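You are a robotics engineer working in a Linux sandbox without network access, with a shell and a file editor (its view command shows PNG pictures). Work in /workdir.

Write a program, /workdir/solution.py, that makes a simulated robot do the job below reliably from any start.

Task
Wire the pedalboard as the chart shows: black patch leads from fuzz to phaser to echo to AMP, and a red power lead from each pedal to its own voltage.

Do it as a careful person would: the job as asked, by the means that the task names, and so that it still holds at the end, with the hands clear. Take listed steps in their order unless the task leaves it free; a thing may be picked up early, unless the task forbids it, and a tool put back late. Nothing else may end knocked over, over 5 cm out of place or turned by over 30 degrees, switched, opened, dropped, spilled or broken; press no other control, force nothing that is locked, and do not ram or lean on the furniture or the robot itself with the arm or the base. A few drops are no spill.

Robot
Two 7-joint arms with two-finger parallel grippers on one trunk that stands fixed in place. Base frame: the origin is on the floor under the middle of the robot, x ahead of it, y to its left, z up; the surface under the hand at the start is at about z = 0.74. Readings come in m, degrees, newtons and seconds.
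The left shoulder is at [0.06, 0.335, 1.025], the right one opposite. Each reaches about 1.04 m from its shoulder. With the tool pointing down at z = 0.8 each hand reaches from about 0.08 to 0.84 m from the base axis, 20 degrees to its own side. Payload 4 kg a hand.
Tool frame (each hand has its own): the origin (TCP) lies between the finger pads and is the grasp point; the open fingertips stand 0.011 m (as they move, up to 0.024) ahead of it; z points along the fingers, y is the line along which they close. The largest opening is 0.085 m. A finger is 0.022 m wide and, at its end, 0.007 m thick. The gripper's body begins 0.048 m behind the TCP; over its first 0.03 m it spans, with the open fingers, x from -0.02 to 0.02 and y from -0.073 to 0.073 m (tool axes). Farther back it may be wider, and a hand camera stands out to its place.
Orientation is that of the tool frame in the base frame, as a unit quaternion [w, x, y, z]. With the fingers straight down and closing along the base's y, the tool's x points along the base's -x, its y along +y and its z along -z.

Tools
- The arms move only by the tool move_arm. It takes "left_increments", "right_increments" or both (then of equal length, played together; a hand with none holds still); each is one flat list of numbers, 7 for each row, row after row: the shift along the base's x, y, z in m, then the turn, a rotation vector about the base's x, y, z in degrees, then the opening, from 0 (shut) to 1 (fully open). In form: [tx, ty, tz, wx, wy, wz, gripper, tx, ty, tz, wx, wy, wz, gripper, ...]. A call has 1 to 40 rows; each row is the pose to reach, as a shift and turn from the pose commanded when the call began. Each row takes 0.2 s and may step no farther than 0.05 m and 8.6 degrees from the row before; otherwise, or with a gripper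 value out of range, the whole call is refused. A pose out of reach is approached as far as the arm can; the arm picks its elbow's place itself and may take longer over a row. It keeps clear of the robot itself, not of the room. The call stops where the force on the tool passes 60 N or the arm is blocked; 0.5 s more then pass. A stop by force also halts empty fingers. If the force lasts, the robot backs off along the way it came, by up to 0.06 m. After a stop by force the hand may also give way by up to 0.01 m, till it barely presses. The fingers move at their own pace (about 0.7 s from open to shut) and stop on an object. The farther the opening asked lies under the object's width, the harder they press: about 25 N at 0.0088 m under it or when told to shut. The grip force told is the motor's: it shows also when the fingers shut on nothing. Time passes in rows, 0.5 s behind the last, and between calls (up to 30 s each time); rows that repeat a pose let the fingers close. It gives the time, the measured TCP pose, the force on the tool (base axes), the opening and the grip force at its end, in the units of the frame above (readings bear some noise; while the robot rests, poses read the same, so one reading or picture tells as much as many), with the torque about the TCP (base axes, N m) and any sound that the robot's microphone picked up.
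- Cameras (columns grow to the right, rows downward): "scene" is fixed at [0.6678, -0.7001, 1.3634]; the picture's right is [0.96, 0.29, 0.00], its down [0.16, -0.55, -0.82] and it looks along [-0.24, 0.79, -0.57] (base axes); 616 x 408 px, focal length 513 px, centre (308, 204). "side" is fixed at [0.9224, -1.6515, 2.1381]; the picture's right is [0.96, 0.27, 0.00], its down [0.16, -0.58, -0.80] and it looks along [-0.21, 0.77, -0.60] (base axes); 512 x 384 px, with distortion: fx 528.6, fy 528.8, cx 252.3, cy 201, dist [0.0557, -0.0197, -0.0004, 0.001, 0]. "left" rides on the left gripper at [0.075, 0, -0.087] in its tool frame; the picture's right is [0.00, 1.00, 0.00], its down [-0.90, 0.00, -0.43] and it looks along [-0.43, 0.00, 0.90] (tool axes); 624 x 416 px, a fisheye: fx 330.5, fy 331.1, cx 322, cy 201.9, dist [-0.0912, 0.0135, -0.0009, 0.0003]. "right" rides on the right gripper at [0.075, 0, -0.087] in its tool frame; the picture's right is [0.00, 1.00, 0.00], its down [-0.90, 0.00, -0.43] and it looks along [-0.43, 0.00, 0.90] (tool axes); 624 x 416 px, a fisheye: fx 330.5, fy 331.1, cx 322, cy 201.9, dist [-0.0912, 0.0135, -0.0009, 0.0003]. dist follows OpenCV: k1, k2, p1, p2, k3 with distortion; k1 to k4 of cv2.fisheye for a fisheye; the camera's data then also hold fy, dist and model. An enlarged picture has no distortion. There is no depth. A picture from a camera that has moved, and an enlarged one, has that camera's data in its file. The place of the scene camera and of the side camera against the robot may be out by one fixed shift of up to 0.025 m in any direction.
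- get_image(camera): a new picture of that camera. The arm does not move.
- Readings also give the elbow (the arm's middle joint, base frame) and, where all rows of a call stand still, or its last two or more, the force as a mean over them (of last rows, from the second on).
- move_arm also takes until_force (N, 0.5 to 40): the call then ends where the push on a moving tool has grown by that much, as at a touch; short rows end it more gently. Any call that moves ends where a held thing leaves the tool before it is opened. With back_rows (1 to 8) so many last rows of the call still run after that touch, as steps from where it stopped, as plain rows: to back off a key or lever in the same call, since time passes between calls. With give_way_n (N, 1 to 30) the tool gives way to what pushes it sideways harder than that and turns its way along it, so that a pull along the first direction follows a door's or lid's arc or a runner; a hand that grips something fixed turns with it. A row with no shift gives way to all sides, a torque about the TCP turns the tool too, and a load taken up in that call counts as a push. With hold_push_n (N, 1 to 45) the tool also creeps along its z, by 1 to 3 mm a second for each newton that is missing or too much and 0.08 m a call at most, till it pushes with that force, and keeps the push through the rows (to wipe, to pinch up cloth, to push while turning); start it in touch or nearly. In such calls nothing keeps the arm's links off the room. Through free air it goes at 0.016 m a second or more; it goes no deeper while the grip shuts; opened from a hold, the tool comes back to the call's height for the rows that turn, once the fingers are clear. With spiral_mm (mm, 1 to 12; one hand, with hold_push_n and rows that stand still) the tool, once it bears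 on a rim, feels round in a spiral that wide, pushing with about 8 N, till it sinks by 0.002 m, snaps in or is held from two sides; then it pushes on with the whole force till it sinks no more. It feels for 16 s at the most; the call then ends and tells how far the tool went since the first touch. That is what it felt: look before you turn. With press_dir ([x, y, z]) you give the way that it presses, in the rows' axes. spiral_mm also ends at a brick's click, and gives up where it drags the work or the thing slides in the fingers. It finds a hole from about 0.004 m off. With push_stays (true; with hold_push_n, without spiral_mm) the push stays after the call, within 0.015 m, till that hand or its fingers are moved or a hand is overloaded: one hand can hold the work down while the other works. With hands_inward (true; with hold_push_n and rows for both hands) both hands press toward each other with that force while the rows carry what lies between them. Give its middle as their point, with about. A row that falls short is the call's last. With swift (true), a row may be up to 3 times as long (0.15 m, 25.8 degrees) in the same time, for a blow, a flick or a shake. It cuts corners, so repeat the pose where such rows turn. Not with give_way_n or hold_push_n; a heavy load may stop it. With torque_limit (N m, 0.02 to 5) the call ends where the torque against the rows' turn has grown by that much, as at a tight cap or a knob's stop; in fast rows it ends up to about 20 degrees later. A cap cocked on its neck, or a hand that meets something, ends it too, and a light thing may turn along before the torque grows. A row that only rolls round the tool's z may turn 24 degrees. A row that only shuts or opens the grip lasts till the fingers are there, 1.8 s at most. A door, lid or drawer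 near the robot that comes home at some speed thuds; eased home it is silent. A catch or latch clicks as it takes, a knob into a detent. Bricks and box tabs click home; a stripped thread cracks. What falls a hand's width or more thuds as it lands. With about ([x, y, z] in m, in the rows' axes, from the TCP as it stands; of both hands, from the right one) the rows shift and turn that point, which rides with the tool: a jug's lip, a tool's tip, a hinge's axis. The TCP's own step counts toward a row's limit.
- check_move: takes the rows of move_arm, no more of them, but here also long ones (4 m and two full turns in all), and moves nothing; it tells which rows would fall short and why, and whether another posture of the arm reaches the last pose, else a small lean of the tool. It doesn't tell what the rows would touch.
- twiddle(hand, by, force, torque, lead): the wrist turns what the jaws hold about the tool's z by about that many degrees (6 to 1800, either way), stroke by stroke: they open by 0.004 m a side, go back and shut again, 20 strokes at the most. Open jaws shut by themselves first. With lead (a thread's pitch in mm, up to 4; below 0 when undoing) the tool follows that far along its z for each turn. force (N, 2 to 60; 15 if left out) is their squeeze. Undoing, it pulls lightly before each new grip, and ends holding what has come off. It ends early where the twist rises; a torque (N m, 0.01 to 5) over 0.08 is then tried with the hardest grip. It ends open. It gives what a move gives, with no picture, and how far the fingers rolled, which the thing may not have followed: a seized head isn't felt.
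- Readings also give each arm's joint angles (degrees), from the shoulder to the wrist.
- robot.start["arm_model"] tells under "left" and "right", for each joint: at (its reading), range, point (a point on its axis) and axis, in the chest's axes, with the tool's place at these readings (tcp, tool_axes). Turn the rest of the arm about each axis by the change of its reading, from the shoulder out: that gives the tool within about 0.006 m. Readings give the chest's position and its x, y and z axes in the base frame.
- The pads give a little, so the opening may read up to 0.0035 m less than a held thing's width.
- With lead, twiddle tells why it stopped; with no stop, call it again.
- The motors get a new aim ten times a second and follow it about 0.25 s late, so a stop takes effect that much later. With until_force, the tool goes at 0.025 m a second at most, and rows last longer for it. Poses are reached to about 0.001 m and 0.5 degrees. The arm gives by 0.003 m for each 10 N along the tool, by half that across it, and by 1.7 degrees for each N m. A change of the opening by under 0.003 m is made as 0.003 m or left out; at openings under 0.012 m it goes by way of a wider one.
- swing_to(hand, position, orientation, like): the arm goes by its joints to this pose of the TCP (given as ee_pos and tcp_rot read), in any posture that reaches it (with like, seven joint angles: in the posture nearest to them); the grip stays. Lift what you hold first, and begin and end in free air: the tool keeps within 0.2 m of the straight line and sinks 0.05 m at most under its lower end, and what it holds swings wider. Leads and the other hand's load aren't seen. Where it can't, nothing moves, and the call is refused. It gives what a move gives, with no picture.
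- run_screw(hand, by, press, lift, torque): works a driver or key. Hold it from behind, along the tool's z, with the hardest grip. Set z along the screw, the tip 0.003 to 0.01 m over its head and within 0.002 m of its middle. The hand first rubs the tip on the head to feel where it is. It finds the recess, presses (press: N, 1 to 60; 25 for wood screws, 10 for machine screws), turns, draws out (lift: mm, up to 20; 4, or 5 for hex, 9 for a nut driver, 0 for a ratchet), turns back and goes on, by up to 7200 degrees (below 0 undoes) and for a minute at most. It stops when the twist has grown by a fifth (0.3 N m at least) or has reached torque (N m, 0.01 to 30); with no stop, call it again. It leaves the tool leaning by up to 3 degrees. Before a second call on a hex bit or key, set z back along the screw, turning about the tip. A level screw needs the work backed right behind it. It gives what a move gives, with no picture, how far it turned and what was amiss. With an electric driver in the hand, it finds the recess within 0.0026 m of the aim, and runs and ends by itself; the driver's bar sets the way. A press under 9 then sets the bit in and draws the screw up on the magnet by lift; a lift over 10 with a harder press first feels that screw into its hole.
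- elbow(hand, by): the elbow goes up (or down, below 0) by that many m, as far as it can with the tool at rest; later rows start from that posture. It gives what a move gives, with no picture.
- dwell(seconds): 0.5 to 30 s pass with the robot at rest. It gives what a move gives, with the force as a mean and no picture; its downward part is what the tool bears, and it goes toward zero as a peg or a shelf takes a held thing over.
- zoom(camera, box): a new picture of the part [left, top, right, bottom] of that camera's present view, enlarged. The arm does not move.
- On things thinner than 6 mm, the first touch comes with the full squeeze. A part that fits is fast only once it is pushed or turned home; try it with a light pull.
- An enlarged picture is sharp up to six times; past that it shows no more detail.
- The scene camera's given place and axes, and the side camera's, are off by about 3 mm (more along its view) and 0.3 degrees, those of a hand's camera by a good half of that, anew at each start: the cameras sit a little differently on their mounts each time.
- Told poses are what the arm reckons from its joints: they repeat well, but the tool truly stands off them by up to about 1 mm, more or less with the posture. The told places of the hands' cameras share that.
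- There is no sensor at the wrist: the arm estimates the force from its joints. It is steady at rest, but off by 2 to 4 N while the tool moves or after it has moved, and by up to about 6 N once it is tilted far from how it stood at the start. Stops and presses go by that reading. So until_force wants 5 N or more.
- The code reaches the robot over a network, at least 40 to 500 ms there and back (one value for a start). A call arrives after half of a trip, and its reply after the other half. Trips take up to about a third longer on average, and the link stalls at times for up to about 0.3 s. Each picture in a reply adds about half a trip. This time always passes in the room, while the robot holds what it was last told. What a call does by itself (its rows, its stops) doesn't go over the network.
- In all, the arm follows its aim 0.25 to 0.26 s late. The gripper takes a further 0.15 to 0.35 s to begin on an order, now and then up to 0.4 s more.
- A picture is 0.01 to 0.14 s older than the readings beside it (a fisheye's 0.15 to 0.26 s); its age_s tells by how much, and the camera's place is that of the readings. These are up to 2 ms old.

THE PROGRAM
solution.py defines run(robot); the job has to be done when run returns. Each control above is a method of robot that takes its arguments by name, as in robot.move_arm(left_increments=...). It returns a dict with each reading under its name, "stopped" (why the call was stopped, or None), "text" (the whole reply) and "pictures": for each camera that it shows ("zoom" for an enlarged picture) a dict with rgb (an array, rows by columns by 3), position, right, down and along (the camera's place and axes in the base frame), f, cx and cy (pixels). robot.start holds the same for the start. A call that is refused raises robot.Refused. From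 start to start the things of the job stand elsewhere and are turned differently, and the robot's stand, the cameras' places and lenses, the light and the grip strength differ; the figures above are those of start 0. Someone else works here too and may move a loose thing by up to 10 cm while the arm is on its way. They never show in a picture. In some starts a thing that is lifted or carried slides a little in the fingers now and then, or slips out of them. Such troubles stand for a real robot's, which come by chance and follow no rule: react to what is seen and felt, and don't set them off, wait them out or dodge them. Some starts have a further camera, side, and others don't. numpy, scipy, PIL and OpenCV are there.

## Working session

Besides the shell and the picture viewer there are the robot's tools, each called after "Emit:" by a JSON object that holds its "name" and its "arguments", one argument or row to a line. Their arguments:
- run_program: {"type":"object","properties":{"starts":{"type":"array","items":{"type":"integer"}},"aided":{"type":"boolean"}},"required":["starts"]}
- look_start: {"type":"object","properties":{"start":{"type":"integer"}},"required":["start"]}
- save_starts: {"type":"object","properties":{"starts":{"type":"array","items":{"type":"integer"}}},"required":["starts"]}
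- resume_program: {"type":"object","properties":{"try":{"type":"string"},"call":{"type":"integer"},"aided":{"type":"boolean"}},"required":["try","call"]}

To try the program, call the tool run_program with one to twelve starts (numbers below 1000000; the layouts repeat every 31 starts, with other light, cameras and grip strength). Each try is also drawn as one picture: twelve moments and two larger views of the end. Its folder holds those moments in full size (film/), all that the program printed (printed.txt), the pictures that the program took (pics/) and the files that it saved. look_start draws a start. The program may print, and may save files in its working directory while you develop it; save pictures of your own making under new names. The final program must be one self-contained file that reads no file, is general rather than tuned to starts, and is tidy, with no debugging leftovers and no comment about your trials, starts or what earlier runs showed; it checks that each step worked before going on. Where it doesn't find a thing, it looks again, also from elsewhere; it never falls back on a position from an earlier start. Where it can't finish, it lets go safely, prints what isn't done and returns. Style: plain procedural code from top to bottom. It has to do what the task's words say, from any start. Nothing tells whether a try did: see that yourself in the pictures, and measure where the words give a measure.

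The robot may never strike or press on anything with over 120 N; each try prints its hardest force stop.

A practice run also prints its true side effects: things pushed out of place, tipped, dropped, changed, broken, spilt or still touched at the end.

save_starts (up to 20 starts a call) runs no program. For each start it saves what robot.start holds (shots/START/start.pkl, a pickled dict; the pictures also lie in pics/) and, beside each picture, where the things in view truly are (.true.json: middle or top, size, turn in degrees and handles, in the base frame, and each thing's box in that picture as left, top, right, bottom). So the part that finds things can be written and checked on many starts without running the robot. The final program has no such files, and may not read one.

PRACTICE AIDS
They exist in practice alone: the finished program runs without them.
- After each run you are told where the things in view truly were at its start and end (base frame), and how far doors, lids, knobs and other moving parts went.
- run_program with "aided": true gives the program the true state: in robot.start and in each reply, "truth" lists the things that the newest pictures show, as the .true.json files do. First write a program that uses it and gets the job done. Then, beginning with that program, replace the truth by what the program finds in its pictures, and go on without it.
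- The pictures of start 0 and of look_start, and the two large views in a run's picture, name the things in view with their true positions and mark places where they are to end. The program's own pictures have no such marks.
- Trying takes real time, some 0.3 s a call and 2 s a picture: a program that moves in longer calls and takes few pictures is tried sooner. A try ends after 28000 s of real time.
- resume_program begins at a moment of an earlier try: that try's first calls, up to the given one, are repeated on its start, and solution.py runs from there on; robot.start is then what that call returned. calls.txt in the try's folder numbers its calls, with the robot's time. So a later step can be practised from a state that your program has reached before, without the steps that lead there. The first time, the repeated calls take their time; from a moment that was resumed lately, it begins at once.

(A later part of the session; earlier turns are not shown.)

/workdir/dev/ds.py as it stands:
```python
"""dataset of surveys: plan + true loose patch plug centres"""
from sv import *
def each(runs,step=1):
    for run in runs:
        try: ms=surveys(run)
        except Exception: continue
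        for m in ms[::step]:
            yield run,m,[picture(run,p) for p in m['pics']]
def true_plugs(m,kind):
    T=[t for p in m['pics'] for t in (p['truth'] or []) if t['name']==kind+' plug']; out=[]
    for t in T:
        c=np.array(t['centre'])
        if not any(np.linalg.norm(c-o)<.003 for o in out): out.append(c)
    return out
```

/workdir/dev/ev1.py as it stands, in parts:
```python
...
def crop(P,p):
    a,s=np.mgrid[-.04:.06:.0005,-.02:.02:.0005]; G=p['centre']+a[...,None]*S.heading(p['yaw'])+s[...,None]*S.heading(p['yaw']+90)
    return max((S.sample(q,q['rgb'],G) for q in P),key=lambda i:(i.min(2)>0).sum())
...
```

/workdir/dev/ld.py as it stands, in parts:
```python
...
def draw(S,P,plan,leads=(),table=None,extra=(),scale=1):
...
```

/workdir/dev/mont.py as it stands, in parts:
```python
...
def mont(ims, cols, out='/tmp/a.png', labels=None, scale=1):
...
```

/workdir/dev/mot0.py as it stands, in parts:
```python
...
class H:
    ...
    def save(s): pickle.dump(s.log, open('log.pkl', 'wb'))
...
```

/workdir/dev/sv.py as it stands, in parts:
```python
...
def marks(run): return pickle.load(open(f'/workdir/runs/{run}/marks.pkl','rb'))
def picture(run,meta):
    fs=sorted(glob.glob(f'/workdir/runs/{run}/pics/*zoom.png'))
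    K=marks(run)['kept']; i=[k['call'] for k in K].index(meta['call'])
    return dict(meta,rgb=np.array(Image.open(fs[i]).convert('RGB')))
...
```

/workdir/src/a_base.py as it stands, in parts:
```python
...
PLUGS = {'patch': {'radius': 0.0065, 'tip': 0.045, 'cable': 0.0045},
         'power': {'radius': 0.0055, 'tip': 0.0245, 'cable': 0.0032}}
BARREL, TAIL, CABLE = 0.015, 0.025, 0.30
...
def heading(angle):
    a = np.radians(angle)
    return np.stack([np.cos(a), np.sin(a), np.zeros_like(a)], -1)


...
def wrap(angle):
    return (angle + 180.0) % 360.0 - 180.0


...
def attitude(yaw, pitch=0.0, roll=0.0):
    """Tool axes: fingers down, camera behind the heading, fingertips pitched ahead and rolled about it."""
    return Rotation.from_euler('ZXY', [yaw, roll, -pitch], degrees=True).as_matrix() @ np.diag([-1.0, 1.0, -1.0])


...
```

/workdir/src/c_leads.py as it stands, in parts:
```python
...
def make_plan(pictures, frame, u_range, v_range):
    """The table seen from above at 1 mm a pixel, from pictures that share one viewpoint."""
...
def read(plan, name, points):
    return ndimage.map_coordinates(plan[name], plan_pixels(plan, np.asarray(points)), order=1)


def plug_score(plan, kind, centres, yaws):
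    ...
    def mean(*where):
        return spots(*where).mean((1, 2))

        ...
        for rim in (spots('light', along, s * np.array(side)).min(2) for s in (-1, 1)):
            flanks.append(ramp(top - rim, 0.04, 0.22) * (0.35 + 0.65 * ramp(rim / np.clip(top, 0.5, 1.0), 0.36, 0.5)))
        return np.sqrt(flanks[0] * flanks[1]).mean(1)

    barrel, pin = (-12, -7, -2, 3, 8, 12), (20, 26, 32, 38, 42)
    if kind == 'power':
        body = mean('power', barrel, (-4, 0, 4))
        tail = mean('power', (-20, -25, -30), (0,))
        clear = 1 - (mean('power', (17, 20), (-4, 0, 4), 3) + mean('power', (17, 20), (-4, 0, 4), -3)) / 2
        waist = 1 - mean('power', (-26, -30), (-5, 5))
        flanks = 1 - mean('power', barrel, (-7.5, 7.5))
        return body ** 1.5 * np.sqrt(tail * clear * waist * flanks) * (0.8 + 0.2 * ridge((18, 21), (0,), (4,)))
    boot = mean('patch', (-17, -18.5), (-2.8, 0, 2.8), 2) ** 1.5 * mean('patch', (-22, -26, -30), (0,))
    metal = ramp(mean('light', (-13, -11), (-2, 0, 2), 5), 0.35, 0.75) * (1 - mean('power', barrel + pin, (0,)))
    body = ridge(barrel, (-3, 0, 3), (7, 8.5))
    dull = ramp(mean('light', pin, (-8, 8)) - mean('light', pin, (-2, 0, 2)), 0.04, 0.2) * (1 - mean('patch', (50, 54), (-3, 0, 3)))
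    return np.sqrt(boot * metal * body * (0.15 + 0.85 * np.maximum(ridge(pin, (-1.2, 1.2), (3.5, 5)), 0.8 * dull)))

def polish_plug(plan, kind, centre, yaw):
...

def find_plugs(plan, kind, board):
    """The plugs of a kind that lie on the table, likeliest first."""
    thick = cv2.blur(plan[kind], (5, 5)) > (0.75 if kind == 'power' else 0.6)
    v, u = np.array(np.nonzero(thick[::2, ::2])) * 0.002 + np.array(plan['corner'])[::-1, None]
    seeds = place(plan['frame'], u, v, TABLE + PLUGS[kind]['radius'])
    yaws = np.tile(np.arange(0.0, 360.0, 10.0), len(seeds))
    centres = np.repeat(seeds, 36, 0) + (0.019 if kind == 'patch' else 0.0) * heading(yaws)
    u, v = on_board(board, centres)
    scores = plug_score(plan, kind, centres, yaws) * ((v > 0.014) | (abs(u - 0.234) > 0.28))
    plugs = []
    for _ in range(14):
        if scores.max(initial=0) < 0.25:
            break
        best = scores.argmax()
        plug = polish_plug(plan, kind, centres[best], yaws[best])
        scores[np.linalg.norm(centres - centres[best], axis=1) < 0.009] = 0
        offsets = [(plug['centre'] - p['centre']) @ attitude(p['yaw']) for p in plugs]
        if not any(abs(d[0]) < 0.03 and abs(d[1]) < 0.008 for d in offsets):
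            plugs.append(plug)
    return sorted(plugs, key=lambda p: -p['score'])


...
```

View /tmp/a.png

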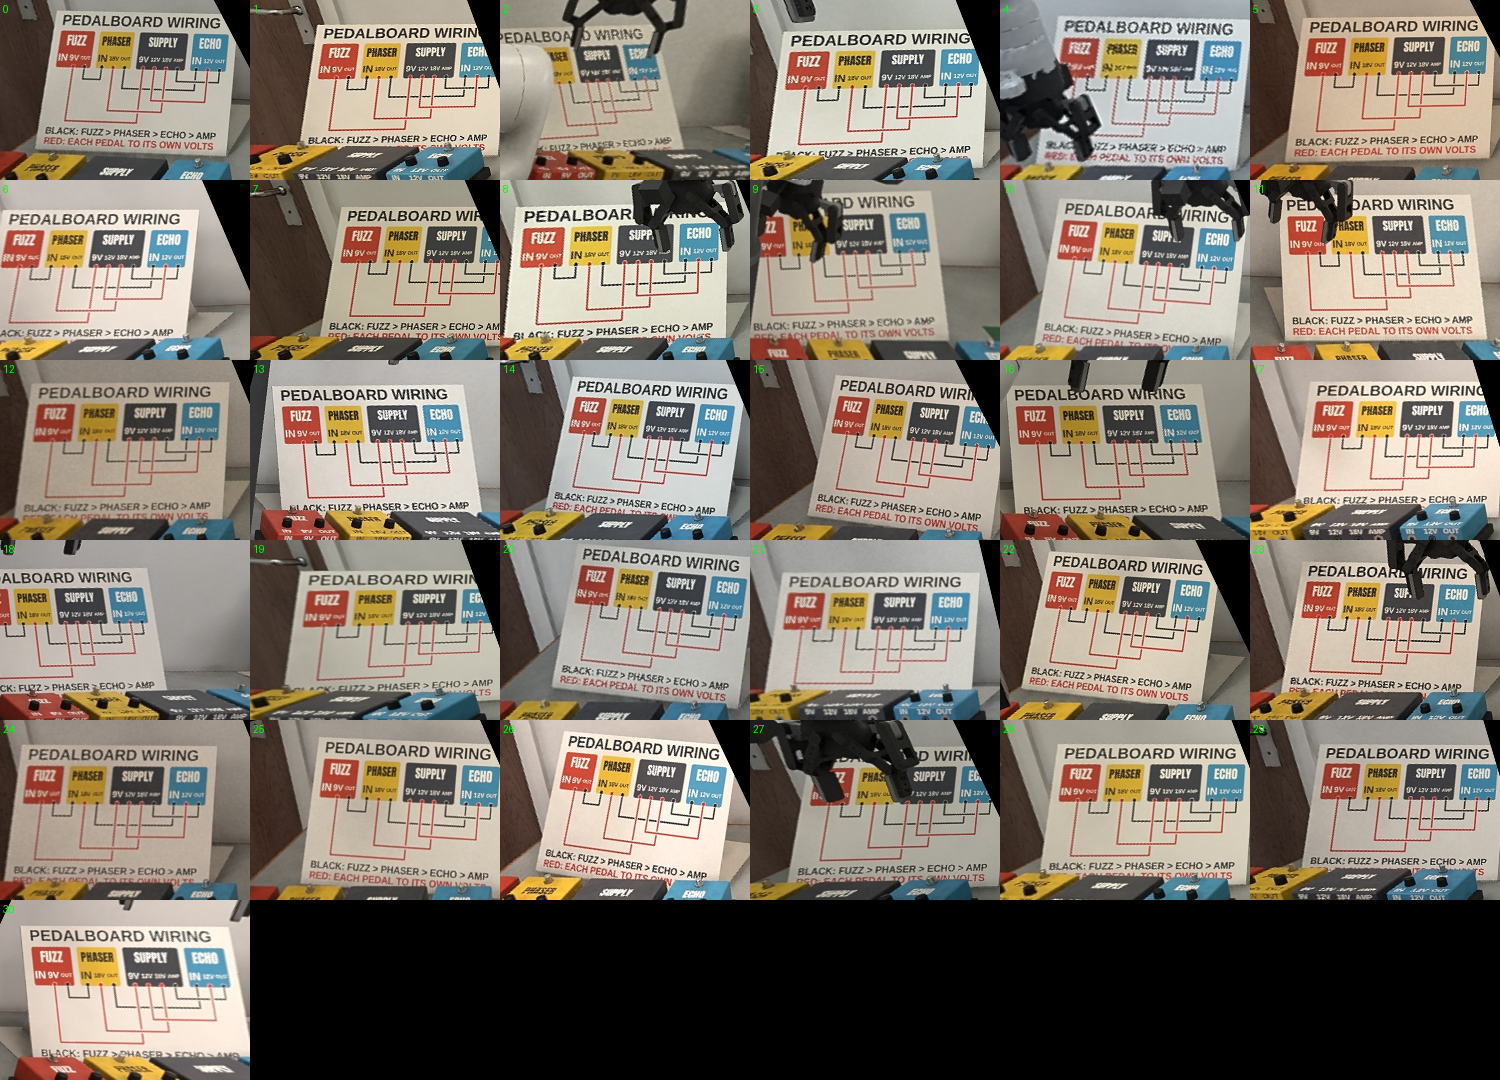

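```bash
cd /workdir; for s in 0 3 21; do echo == $s; grep -E "survey|SEATED|FAILED" runs/011_start$s/log.txt | awk '{printf "%s | ", $0} /SEATED|FAILED/{print ""}' | sed 's/\[[0-9]*\] //g' | cut -c1-110; echo; done; cat dev/pushes.py; python3 dev/pushes.py 011_start0 011_start3 011_start21 2>&1 | grep -E "ECHO OUT|FUZZ OUT|12V" | cut -c1-260
```

```text
== 0
survey [ 0.4095  0.2264 47.4623] 0.77 39.7 | SEATED FUZZ OUT 78.7 | 
survey [ 0.4104  0.2251 47.4864] 0.75 81.3 | SEATED PHASER IN 116.2 | 
survey [ 0.4092  0.2251 47.5832] 0.73 118.6 | FAILED PHASER OUT 131.1 | 
survey [ 0.4101  0.2262 47.5009] 0.74 133.9 | FAILED PHASER OUT 146.5 | 
survey [ 0.4098  0.2259 47.4698] 0.74 149.3 | FAILED PHASER OUT 162.1 | 
survey [ 0.4103  0.2258 47.4601] 0.75 165.0 | survey [ 0.4102  0.2266 47.4013] 0.74 189.6 | SEATED PHASER OUT 
survey [ 0.409   0.2252 47.5986] 0.73 229.6 | FAILED ECHO IN 237.3 | 
survey [ 0.4095  0.2253 47.5258] 0.73 239.8 | FAILED ECHO IN 247.7 | 
survey [ 0.4096  0.2254 47.5171] 0.73 250.3 | survey [ 0.4097  0.2271 47.3964] 0.69 274.8 | SEATED ECHO OUT 30
survey [ 0.4095  0.2274 47.3718] 0.7 311.7 | FAILED AMP 319.6 | 
survey [ 0.4092  0.2264 47.591 ] 0.69 322.5 | FAILED AMP 330.0 | 
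survey [ 0.4096  0.2261 47.5767] 0.69 333.1 | survey [ 0.4093  0.226  47.6864] 0.7 355.1 | SEATED AMP 389.5 | 
survey [ 0.4096  0.2264 47.6913] 0.7 391.6 | SEATED SUPPLY 9V 419.8 | 
survey [ 0.4097  0.2264 47.6728] 0.69 422.0 | survey [ 0.4099  0.226  47.7555] 0.69 439.8 | survey [ 0.4105  0
survey [ 0.41    0.2243 47.9406] 0.71 494.9 | SEATED SUPPLY 18V 522.2 | 
survey [ 0.4093  0.2263 47.8067] 0.7 524.4 | survey [ 0.4096  0.2263 47.7985] 0.7 549.8 | SEATED PHASER 18V 57
survey [ 0.4097  0.225  47.8865] 0.72 577.5 | survey [ 0.4098  0.2267 47.7138] 0.71 599.1 | SEATED ECHO 12V 62
survey [ 0.4096  0.2279 47.67  ] 0.64 627.5 | SEATED SUPPLY 12V 654.2 | 
survey [ 0.4105  0.2255 47.8226] 0.63 656.5 | 

== 3
survey [ 0.4996 -0.0832 -1.688 ] 0.46 38.8 | SEATED FUZZ OUT 78.1 | 
survey [ 0.4994 -0.0833 -1.6583] 0.47 80.7 | SEATED PHASER IN 120.6 | 
survey [ 0.4996 -0.0833 -1.6341] 0.46 123.0 | SEATED PHASER OUT 162.9 | 
survey [ 0.4998 -0.0833 -1.6742] 0.47 165.3 | SEATED ECHO IN 203.5 | 
survey [ 0.4997 -0.0828 -1.6032] 0.45 205.9 | SEATED AMP 248.3 | 
survey [ 0.4998 -0.0832 -1.6179] 0.43 250.5 | survey [ 0.4997 -0.083  -1.6144] 0.45 281.4 | FAILED ECHO OUT 29
survey [ 0.4998 -0.0831 -1.6028] 0.43 295.0 | FAILED ECHO OUT 304.2 | 
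survey [ 0.5    -0.083  -1.6175] 0.43 308.4 | survey [ 0.4996 -0.0826 -1.6937] 0.41 330.2 | survey [ 0.4997 -0
survey [ 0.4997 -0.0834 -1.4903] 0.42 400.0 | SEATED SUPPLY 9V 435.4 | 
survey [ 0.5    -0.0835 -1.4133] 0.43 437.7 | survey [ 0.4994 -0.0835 -1.4228] 0.42 467.0 | SEATED FUZZ 9V 502
survey [ 0.4991 -0.084  -1.3989] 0.46 505.6 | SEATED SUPPLY 18V 539.2 | 
survey [ 0.4998 -0.0833 -1.4793] 0.43 541.4 | SEATED PHASER 18V 575.6 | 
survey [ 0.4998 -0.0834 -1.4872] 0.45 578.0 | SEATED ECHO 12V 612.1 | 
survey [ 0.4992 -0.0836 -0.1714] 0.37 614.7 | SEATED SUPPLY 12V 648.5 | 
survey [ 0.5001 -0.0839 -0.2695] 0.41 651.0 | 

== 21
survey [ 0.4699  0.2982 45.0577] 0.84 35.9 | SEATED FUZZ OUT 75.6 | 
survey [ 0.4697  0.2979 45.0469] 0.79 78.5 | FAILED PHASER IN 131.8 | 
survey [ 0.4752  0.3039 44.0882] 0.78 135.4 | FAILED PHASER IN 194.1 | 
survey [ 0.4772  0.3068 43.7351] 0.77 197.6 | survey [ 0.4255  0.2309 53.8519] 0.8 225.7 | survey [ 0.4258  0.
survey [ 0.4254  0.2306 53.9055] 0.76 328.2 | survey [ 0.4253  0.2305 53.9109] 0.78 356.0 | survey [ 0.4255  0
survey [ 0.4253  0.2309 53.9381] 0.77 426.0 | SEATED AMP 464.3 | 
survey [ 0.4251  0.2306 53.9827] 0.77 466.9 | FAILED ECHO OUT 474.8 | 
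survey [ 0.4253  0.2309 53.9721] 0.77 477.9 | FAILED ECHO OUT 486.2 | 
survey [ 0.4264  0.2306 53.6551] 0.74 489.4 | survey [ 0.4252  0.2308 53.9625] 0.76 517.5 | survey [ 0.4249  0
survey [ 0.4261  0.2306 54.354 ] 0.75 584.1 | SEATED SUPPLY 9V 615.2 | 
survey [ 0.4255  0.2297 54.533 ] 0.76 617.8 | SEATED FUZZ 9V 652.1 | 
survey [ 0.426   0.2296 54.5023] 0.69 655.1 | survey [ 0.4262  0.2306 54.3562] 0.69 679.4 | SEATED PHASER 18V 
survey [ 0.426   0.2305 54.3636] 0.7 714.2 | survey [ 0.426   0.2302 54.419 ] 0.69 743.6 | SEATED SUPPLY 18V 7
survey [ 0.4263  0.2301 54.3819] 0.72 776.4 | survey [ 0.4256  0.2299 54.4478] 0.72 799.7 | SEATED SUPPLY 12V 
survey [ 0.426   0.2303 54.4529] 0.69 833.3 | survey [ 0.4265  0.2307 54.3475] 0.7 858.2 | survey [ 0.4263  0.
survey [ 0.4263  0.2301 54.537 ] 0.7 916.7 | 

import re,sys,glob
for run in sys.argv[1:]:
  for f in sorted(glob.glob(f'/workdir/runs/{run}/log.txt')):
    print(f.split('/')[-2]); cur=''; pre=''
    for l in open(f):
        if ' try ' in l: pre=re.search(r'\((.*?)\)',l).group(1)+' '+l.split()[2][0]
        if '] socket' in l:
            if cur: print(cur)
            cur=l.strip().replace('socket ','')+' '+pre+' |'
        m=re.search(r'depth (\S+) F (\S+) \[ *(\S+) +(\S+) *\]',l)
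        if m:
            d,F,y,z=map(float,m.groups())
            if F>3 or 'snap' in l: cur+=' %.0f:%.0f(%.0f,%.0f)'%(d,F,y,-z)+('*' if 'snap' in l else '')
    print(cur)
[21] FUZZ OUT 0.98 [0.6 0.8] 15, 0 r | 18:4(1,1) 24:7(1,2) 25:10(1,3) 26:12(0,4) 26:16(1,4) 30:15(2,3) 32:14(1,3) 35:15(1,3) 37:14(2,4)*
[172] ECHO OUT 0.97 [-0.2  1.5] 15, 0 r | 17:6(1,1) 21:5(1,0) 22:6(1,1) 23:9(2,2) 24:13(3,3) 25:15(2,4) 29:11(2,3) 31:10(2,1) 34:10(2,2) 36:11(2,2)*
[388] ECHO 12V 0.7 [ 0.6 -0.3] 15, 0 r | 7:5(3,3) 8:8(4,4) 13:4(3,4)*
[410] SUPPLY 12V 0.69 [ 1.8 -0. ] 15, 0 r | 5:4(2,1) 7:6(1,2) 7:8(1,3) 12:7(1,3)*
[20] FUZZ OUT 0.98 [ 2.4 -0.4] 15, 0 r | 6:4(2,2) 18:4(2,3) 19:8(3,3) 20:11(3,5) 21:14(3,4) 24:11(1,3) 28:11(2,2) 30:11(3,3)*
[207] ECHO OUT 0.97 [2.  1.5] 15, 0 r | 5:12(2,4) 18:5(-1,2) 24:4(-0,2) 24:7(1,2) 25:10(0,3) 26:12(1,5) 26:16(1,6) 33:10(-0,3) 36:10(2,4)*
[340] ECHO 12V 0.77 [2.  3.1] 29, 0 r | 7:6(-1,2) 8:8(-0,3) 9:10(-1,4) 14:7(-0,2)*
[364] SUPPLY 12V 0.84 [1.7 7.4] 22, 0 r | 4:6(0,3) 5:9(-1,4) 6:9(-2,4) 7:12(-2,6) 12:9(0,3)*
[20] FUZZ OUT 0.97 [ 0.6 -3.1] 15, 0 r | 19:3(1,1) 20:6(1,2) 21:11(1,2) 22:15(1,3) 26:11(0,1) 28:12(-1,2) 31:12(0,3) 32:12(0,4)*
[307] ECHO OUT 0.96 [ 0.6 -1.4] 22, 0 r | 18:4(2,-0) 19:6(2,-0) 20:11(4,1) 21:14(5,2) 24:14(5,2) 26:11(3,-0) 29:12(4,3) 32:13(4,2) 35:10(3,1)*
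[459] SUPPLY 12V 0.71 [ 0.4 -2.4] 15, 0 r | 2:4(2,1) 3:7(2,2) 4:8(3,2) 6:12(2,4) 10:10(4,2)*
[504] ECHO 12V 0.74 [ 0.4 -1.2] 22, 0 r | 7:6(3,2) 8:7(2,3) 9:10(3,4) 13:7(2,2)*
```

```bash
cd /workdir; cat dev/ev3.py; python3 - <<'E'
import re
p='/workdir/src/c_leads.py'; s=open(p).read()
old=s[s.index("        clear = 1 - (mean('power', (17, 20)"):s.index("        waist = 1 -")]
new="""        clear = 1 - np.minimum(*(mean('power', (17, 20), (-4, 0, 4), up) for up in (-4, 4)))
        clear *= np.minimum(*(mean('power', (11, 13), (-3, 3), up) for up in (-3, 3)))
"""
s=s.replace(old,new); open(p,'w').write(s)
E
cd dev; python3 ev3.py 011_start0 011_start3 011_start21 011_start7 2>&1 | cut -c1-150
```

```text
from ds import *
S=lib()
for run in sys.argv[1:]:
    c=[]
    for m in marks(run)['marks']:
        if m['tag']!='close': continue
        plug=m['plug']; frame=(*plug['centre'][:2],plug['yaw']+90.); plan=S.make_plan([picture(run,m['pics'][0])],frame,(-.065,.065),(-.05,.05))
        q=S.polish_plug(plan,plug['kind'],plug['centre'],plug['yaw']); k=q['kind']
        T=[np.array(t['centre']) for t in m['pics'][0]['truth'] or [] if t['name']==k+' plug']; off=.01 if k=='patch' else -.00025
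        e=min([((q['centre']+off*S.heading(q['yaw'])-t)@S.attitude(q['yaw'])*[-1000,1000,1])[:2] for t in T]+[np.array([99,99])],key=np.linalg.norm)
        c.append('%s%.2f'%(k[1],q['score'])+('(%.0f,%.0f)'%tuple(e) if np.linalg.norm(e)<12 else ''))
    print(run,' '.join(c))
011_start0 a0.85(0,0) a0.79(1,1) a0.71(-0,0) a0.70(-1,4) a0.71(2,3) a0.83(0,-0) a0.90(1,0) a0.90(2,1) a0.77(1,1) a0.87(1,-0) a0.87(1,-0) a0.78(0,-3) o
011_start3 a0.84(-2,-1) a0.96(-2,-1) a0.96(-3,0) a0.85(-1,4) a0.86(-3,1) a0.70(1,-3) a0.71(1,-2) a0.71(1,-1) o0.87(-1,-2) o0.97(-1,-1) o1.00 o0.88 o0.
011_start21 a0.79(1,0) a0.82(1,1) a0.87(1,1) a0.79(1,0) a0.74(1,1) a0.77(1,3) a0.88(1,-2) a0.88(1,-2) a0.67(-4,-0) o0.87(-3,-0) o0.98(-0,2) o0.96 o0.9
011_start7 a0.89(1,1) a0.94(4,0) a0.82(2,1) a0.84(-1,-0) o0.82(0,3) o0.94(1,-0) o0.80(-1,1) o0.74(3,2) o0.80(0,2) o0.80(1,2) o0.80(-1,2) o0.80(1,1) o0
```

```bash
cd /workdir/dev; python3 ev3.py 011_start0 011_start3 011_start21 011_start7 2>&1 | cut -c140-400; cat > cl.py <<'E'
"""cl.py run... : draw close looks (worst lateral error first)"""
from ds import *
S=lib(); out=[]
for run in [a for a in sys.argv[1:] if 'start' in a]:
    for m in marks(run)['marks']:
        if m['tag']!='close': continue
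        plug=m['plug']; frame=(*plug['centre'][:2],plug['yaw']+90.); P=[picture(run,m['pics'][0])]; plan=S.make_plan(P,frame,(-.065,.065),(-.05,.05))
        q=S.polish_plug(plan,plug['kind'],plug['centre'],plug['yaw']); k=q['kind']
        T=[np.array(t['centre']) for t in m['pics'][0]['truth'] or [] if t['name']==k+' plug']; off=.01 if k=='patch' else -.00025
        e=min([((q['centre']+off*S.heading(q['yaw'])-t)@S.attitude(q['yaw'])*[-1000,1000,1])[:2] for t in T]+[np.array([99,99])],key=np.linalg.norm)
        if np.linalg.norm(e)<12 or 'all' in sys.argv: out.append((abs(e[1]),draw(S,P,plan,[{'path':None,'ends':[q]}],scale=3),'%s %d %.2f (%.0f,%.0f)'%(run[3:],m['call'],q['score'],*e)))
if 'all' not in sys.argv: out.sort(key=lambda o:-o[0]); out=out[:12]
mont([o[1] for o in out],4,labels=[o[2] for o in out])
E
python3 cl.py 011_start0 011_start3 011_start21 011_start7
```

```text
.78(0,-3) o0.85(-0,1) o0.97(1,2) o0.61 o0.80 o0.80(-0,-0) o0.80(0,1)
0 o0.88 o0.80(-3,-1) o0.87(-1,-1)
 o0.96 o0.94 o0.92(-0,-0) o0.82(-1,-1)
.80(1,1) o0.80(0,3) o0.99(2,0) o0.85 o0.80
```

View /tmp/a.png

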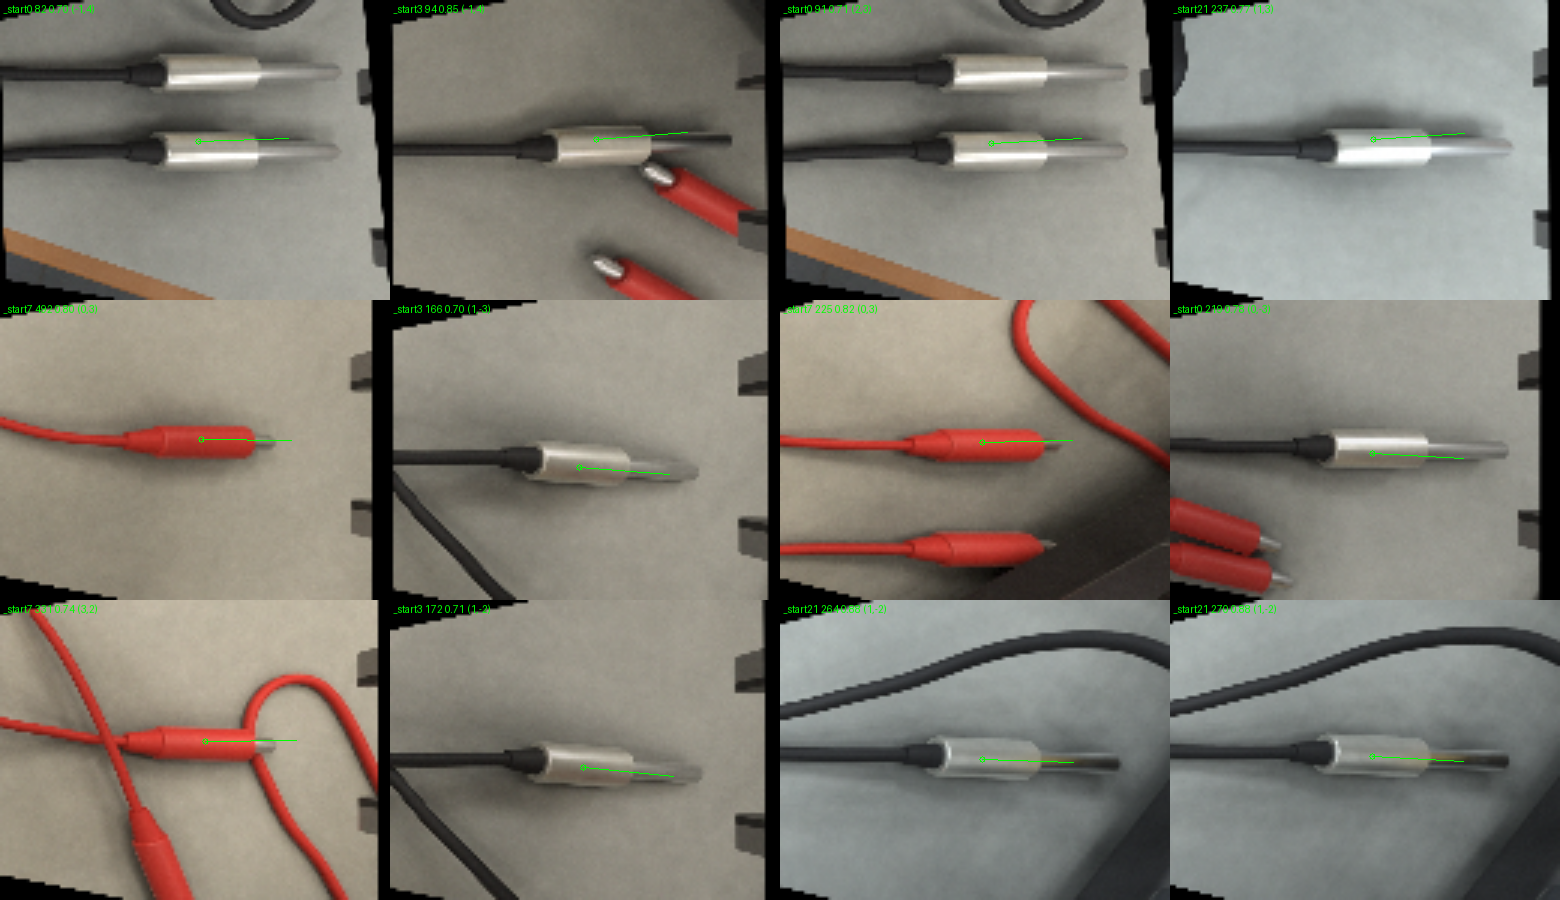

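```bash
cd /workdir; python3 - <<'E'
p='/workdir/src/c_leads.py'; s=open(p).read()
new='''def centre_plug(plan, plug):
    """The plug, shifted sideways and turned to lie evenly between the edges of its outline."""
    shape = PLUGS[plug['kind']]
    along = np.r_[np.arange(-0.012, 0.013, 0.003), -0.028, -0.030, np.arange(0.024, shape['tip'] - 0.002, 0.003)]
    half = np.select([along < -BARREL, along > BARREL], [shape['cable'] / 2, 0.0031], shape['radius'])
    shift, turn = (g.reshape(-1, 1) for g in np.mgrid[-0.005:0.0051:0.00025, -8:8.1:1.0])
    yaws = plug['yaw'] + turn
    centres = plug['centre'] + shift[..., None] * heading(plug['yaw'] + 90.0)
    edges = []
    for side in (-1, 1):
        inner, outer = (read(plan, 'light', centres + along[:, None] * heading(yaws) + side * (half + d)[:, None] * heading(yaws + 90.0))
                        for d in (-0.0007, 0.0007))
        edges.append(np.sqrt(np.minimum(abs(inner - outer), 0.25)).mean(1))
    best = np.argmax(edges[0] * edges[1])
    return dict(plug, centre=centres[best, 0], yaw=wrap(yaws[best, 0]))


def find_plugs('''
s=s.replace("def find_plugs(",new,1); open(p,'w').write(s)
for f in ('cl.py','ev3.py'):
    p='/workdir/dev/'+f; s=open(p).read()
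    s=s.replace("q=S.polish_plug(plan,plug['kind'],plug['centre'],plug['yaw'])","q=S.centre_plug(plan,S.polish_plug(plan,plug['kind'],plug['centre'],plug['yaw']))"); open(p,'w').write(s)
E
cd dev; python3 ev3.py 011_start0 011_start3 011_start21 011_start7; python3 cl.py 011_start0 011_start3 011_start21 011_start7
```

```text
011_start0 a0.85(0,1) a0.79(1,0) a0.71(0,5) a0.70(-1,1) a0.71(2,1) a0.83(0,1) a0.90(1,-0) a0.90(2,0) a0.77(1,0) a0.87(1,-0) a0.87(1,0) a0.78(0,-0) o0.85(-0,-0) o0.97(1,2) o0.61 o0.80 o0.80(-0,-1) o0.80(0,0)
011_start3 a0.84(-2,1) a0.96(-2,1) a0.96(-3,0) a0.85(-1,2) a0.86(-3,-0) a0.70(1,-1) a0.71(1,-1) a0.71(1,-2) o0.87(-1,-2) o0.97(-1,-1) o1.00 o0.88 o0.80(-3,-2) o0.87(-1,-1)
011_start21 a0.79(1,-0) a0.82(1,0) a0.87(1,-0) a0.79(1,-0) a0.74(1,0) a0.77(1,-0) a0.88(1,-2) a0.88(1,-1) a0.67(-4,-2) o0.87(-3,-1) o0.98(-0,1) o0.96 o0.94 o0.92(-0,-0) o0.82(-1,-0)
011_start7 a0.89(1,0) a0.94(4,0) a0.82(2,1) a0.84(-1,1) o0.82(0,2) o0.94(1,0) o0.80(-1,1) o0.74(3,2) o0.80(0,2) o0.80(1,1) o0.80(-1,2) o0.80(1,1) o0.80(0,2) o0.99(2,0) o0.85 o0.80
```

View /tmp/a.png

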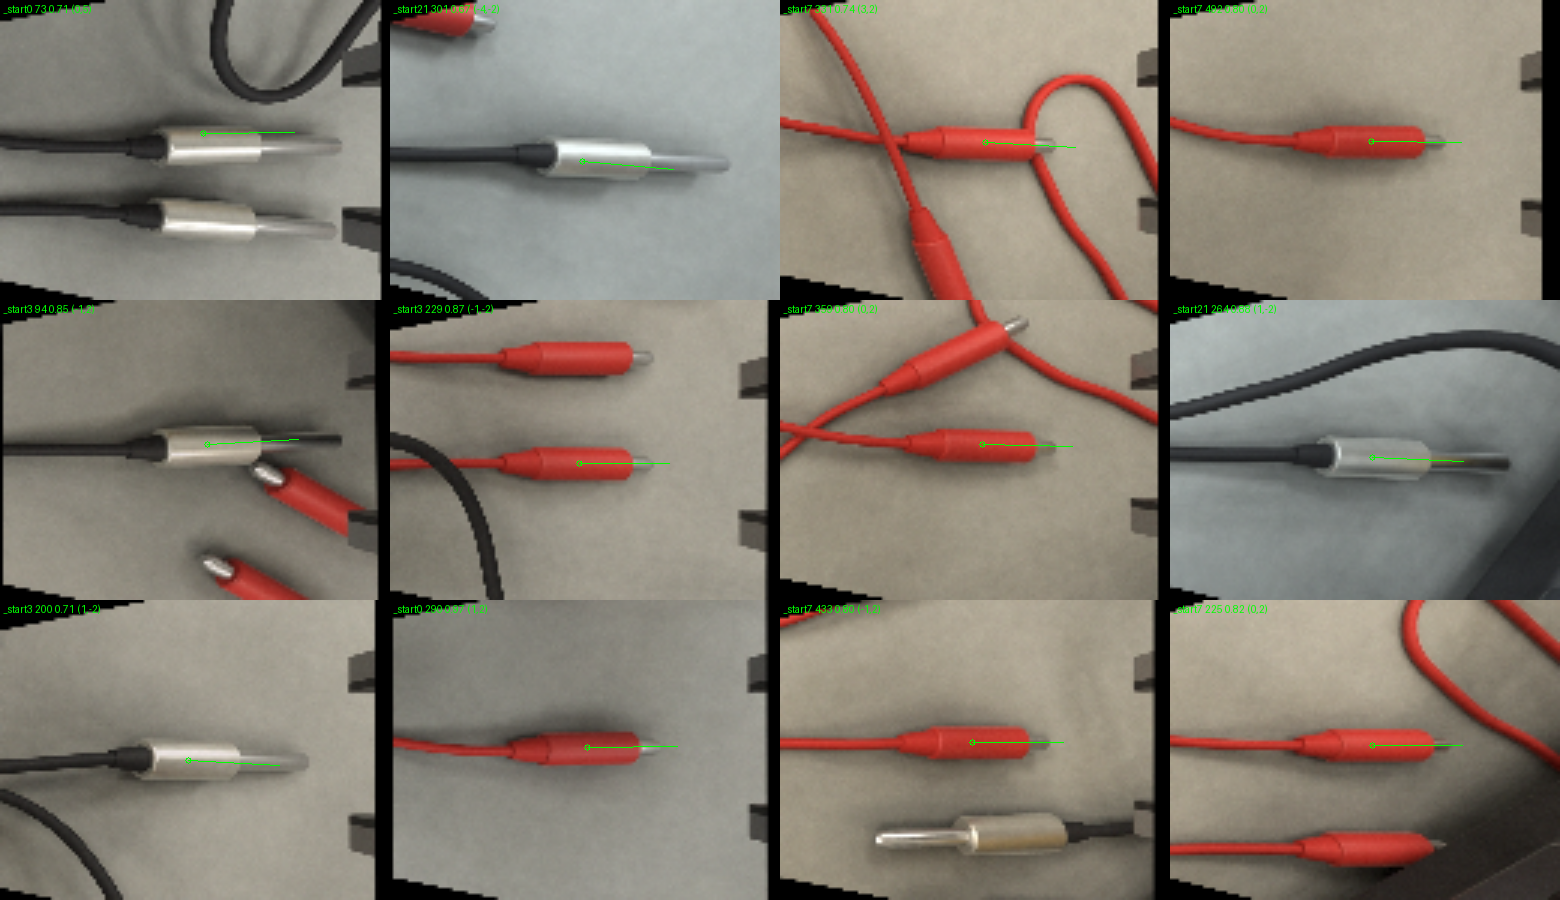

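```bash
cd /workdir; python3 - <<'E'
p='/workdir/src/c_leads.py'; s=open(p).read()
a=s.index("def centre_plug("); b=s.index("def find_plugs(")
new='''def centre_plug(plan, plug):
    """The plug, shifted sideways and turned to lie evenly between the edges of its outline."""
    shape = PLUGS[plug['kind']]
    along = np.r_[np.arange(-0.012, 0.013, 0.003), np.arange(0.024, shape['tip'] - 0.002, 0.003)]
    half = np.where(along < BARREL, shape['radius'], 0.0031)
    shift, turn = (g.reshape(-1, 1) for g in np.mgrid[-0.005:0.0051:0.00025, -8:8.1:1.0])
    yaws = plug['yaw'] + turn
    centres = plug['centre'] + shift[..., None] * heading(plug['yaw'] + 90.0)

    def spots(name, along, across):
        return read(plan, name, centres + np.c_[along] * heading(yaws) + np.c_[across] * heading(yaws + 90.0))

    score = 1.0
    for side in (-1, 1):
        step = spots('light', along, side * (half - 0.0007)) - spots('light', along, side * (half + 0.0007))
        boot = spots(plug['kind'], [-0.019, -0.021, -0.023, -0.026], side * np.array([0.0035, 0.003, 0.0025, 0.0018]))
        score = score * np.sqrt(np.minimum(abs(step), 0.25)).mean(1) * boot.mean(1)
    return dict(plug, centre=centres[score.argmax(), 0], yaw=wrap(yaws[score.argmax(), 0]))


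'''
s=s[:a]+new+s[b:]; open(p,'w').write(s)
E
cd dev; python3 ev3.py 011_start0 011_start3 011_start21 011_start7; python3 cl.py all 011_start0 011_start21;python3 -c "
from PIL import Image; i=Image.open('/tmp/a.png'); i.resize((i.width*2//3,i.height*2//3)).crop((0,0,1040,1200)).save('/tmp/a.png')"
```

```text
011_start0 a0.85(0,1) a0.79(1,0) a0.71(-0,1) a0.70(-1,1) a0.71(2,1) a0.83(0,1) a0.90(1,-0) a0.90(2,-0) a0.77(1,0) a0.87(1,-0) a0.87(1,0) a0.78(0,-0) o0.85(-0,-0) o0.97(1,2) o0.61 o0.80 o0.80(-0,-1) o0.80(0,0)
011_start3 a0.84(-2,-0) a0.96(-2,1) a0.96(-3,0) a0.85(-1,2) a0.86(-3,0) a0.70(1,-1) a0.71(1,-4) a0.71(1,-2) o0.87(-1,-2) o0.97(-1,-1) o1.00 o0.88 o0.80(-3,-2) o0.87(-1,-1)
011_start21 a0.79(1,-0) a0.82(1,0) a0.87(1,-0) a0.79(1,-0) a0.74(1,0) a0.77(1,-0) a0.88(1,-2) a0.88(1,-1) a0.67(-4,-0) o0.87(-3,-1) o0.98(-0,0) o0.96 o0.94 o0.92(-0,-0) o0.82(-1,-0)
011_start7 a0.89(1,0) a0.94(4,0) a0.82(2,1) a0.84(-1,2) o0.82(0,2) o0.94(1,0) o0.80(-1,1) o0.74(3,2) o0.80(0,2) o0.80(1,1) o0.80(-1,2) o0.80(1,1) o0.80(0,2) o0.99(2,0) o0.85 o0.80
```

View /tmp/a.png

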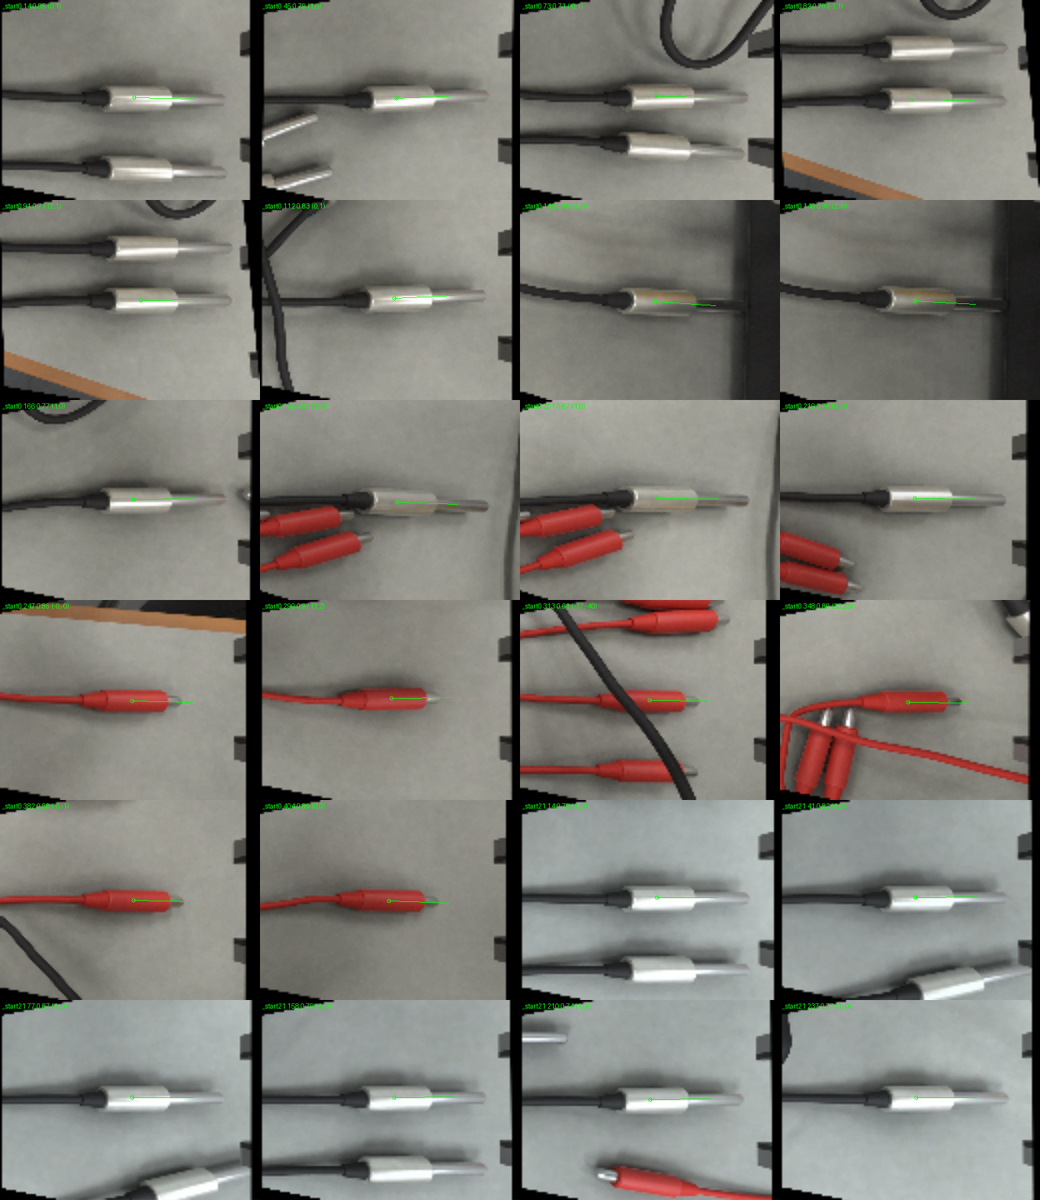

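```bash
cd /workdir/dev; python3 sv.py 011_start0 11 40 70 135 165 210 245 275 310 345 2>&1 | cut -c1-260
```

```text
011_start0 11 patch [(2.7, [(212, 167, -115, 1.0), (200, 200, -116, 1.0)]), (5.1, [(94, 217, -80, 0.99), (87, 183, -81, 0.95)]), (9.3, [(189, 78, -104, 0.92), (185, 60, -73, 0.91)])] 50.0
011_start0 11 power [(2.8, [(313, 168, 87, 1.0), (314, 133, 87, 1.0)]), (2.8, [(338, 58, 84, 1.0), (335, 93, 84, 1.0)]), (2.9, [(347, 233, 90, 1.0), (347, 198, 90, 1.0)])] 50.0
011_start0 42 patch [(4.0, ['FUZZ OUT', (166, 169, -89, 0.94)]), (2.7, [(184, 60, -73, 0.92), (191, 78, -104, 0.92)]), (7.5, [(87, 194, -72, 0.93), (93, 217, -76, 0.96)])] 8.8
011_start0 42 power [(-0.2, [(312, 168, 86, 1.0), (313, 133, 86, 1.0)]), (-0.2, [(333, 93, 83, 1.0), (338, 58, 83, 1.0)]), (0.1, [(346, 198, 90, 1.0), (346, 232, 93, 1.0)])] 50.0
011_start0 70 patch [(5.8, ['FUZZ OUT', 'PHASER IN']), (2.4, [(190, 78, -104, 0.92), (184, 60, -73, 0.92)]), (7.2, [(93, 217, -76, 0.95), (86, 193, -67, 0.92)])] 50.0
011_start0 70 power [(-0.3, [(345, 198, 91, 1.0), (347, 233, 90, 1.0)]), (-0.1, [(313, 133, 88, 1.0), (312, 168, 88, 1.0)]), (-0.1, [(338, 59, 83, 1.0), (334, 93, 83, 1.0)])] 50.0
011_start0 139 patch [(5.0, ['FUZZ OUT', 'PHASER IN']), (3.9, ['PHASER OUT', (227, 38, 0, 0.76)]), (6.8, [(86, 193, -79, 0.98), (93, 218, -75, 0.96)])] 8.3
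011_start0 139 power [(-0.2, [(334, 93, 83, 1.0), (338, 59, 83, 1.0)]), (-0.2, [(347, 233, 90, 1.0), (345, 198, 90, 1.0)]), (-0.1, [(312, 168, 87, 1.0), (313, 133, 87, 1.0)])] 50.0
011_start0 163 patch [(4.8, ['FUZZ OUT', 'PHASER IN']), (5.3, ['PHASER OUT', (230, 39, -3, 0.77)]), (10.1, [(239, 197, -66, 0.96), (156, 132, -24, 0.86)])] 8.5
011_start0 163 power [(-0.3, [(347, 198, 91, 1.0), (348, 233, 91, 1.0)]), (-0.1, [(315, 134, 87, 1.0), (314, 168, 86, 1.0)]), (-0.1, [(339, 59, 83, 1.0), (336, 94, 83, 1.0)])] 50.0
011_start0 204 patch [(5.0, ['FUZZ OUT', 'PHASER IN']), (4.0, ['PHASER OUT', (244, 37, -21, 0.86)]), (2.1, ['ECHO OUT', (276, 146, 69, 0.91)])] 8.8
011_start0 204 power [(1.3, [(338, 59, 83, 1.0), (334, 94, 84, 1.0)]), (1.9, [(318, 150, 76, 0.81), (313, 134, 87, 1.0)]), (3.2, [(347, 233, 90, 1.0), (359, 165, 83, 0.65)])] 50.0
011_start0 244 patch [(4.8, ['FUZZ OUT', 'PHASER IN']), (4.0, ['PHASER OUT', (243, 37, -20, 0.87)]), (3.8, ['ECHO OUT', 'AMP'])] 8.9
011_start0 244 power [(2.1, [(334, 95, 83, 1.0), (339, 61, 84, 0.9)]), (2.3, [(346, 235, 90, 1.0), (359, 162, 82, 0.62)]), (3.8, [(318, 147, 78, 0.65), (313, 134, 87, 0.81)])] 50.0
011_start0 275 patch [(4.6, ['FUZZ OUT', 'PHASER IN']), (19.2, ['PHASER OUT', None]), (4.3, ['ECHO OUT', 'AMP'])] 27.8
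011_start0 275 power [(2.6, ['SUPPLY 9V', (350, 167, -77, 0.97)]), (2.2, [(339, 61, 84, 0.89), (333, 95, 83, 1.0)]), (4.2, [(316, 146, 83, 0.71), (312, 133, 85, 0.73)])] 8.5
011_start0 310 patch [(7.5, ['FUZZ OUT', 'PHASER IN']), (6.5, ['PHASER OUT', (239, 43, -38, 0.84)]), (4.4, ['ECHO OUT', 'AMP'])] 8.7
011_start0 310 power [(5.2, ['SUPPLY 9V', 'FUZZ 9V']), (2.2, [(338, 60, 84, 0.91), (332, 95, 83, 1.0)]), (4.3, [(311, 133, 85, 0.72), (313, 145, 82, 0.71)])] 50.0
011_start0 345 patch [(7.6, ['FUZZ OUT', 'PHASER IN']), (7.0, ['PHASER OUT', (241, 41, -39, 0.74)]), (3.7, ['ECHO OUT', 'AMP'])] 7.9
011_start0 345 power [(5.1, ['SUPPLY 9V', 'FUZZ 9V']), (18.7, ['SUPPLY 18V', (282, 100, 7, 0.98)]), (2.9, [(315, 145, 83, 0.79), (315, 130, 83, 0.76)])] 2.9
```

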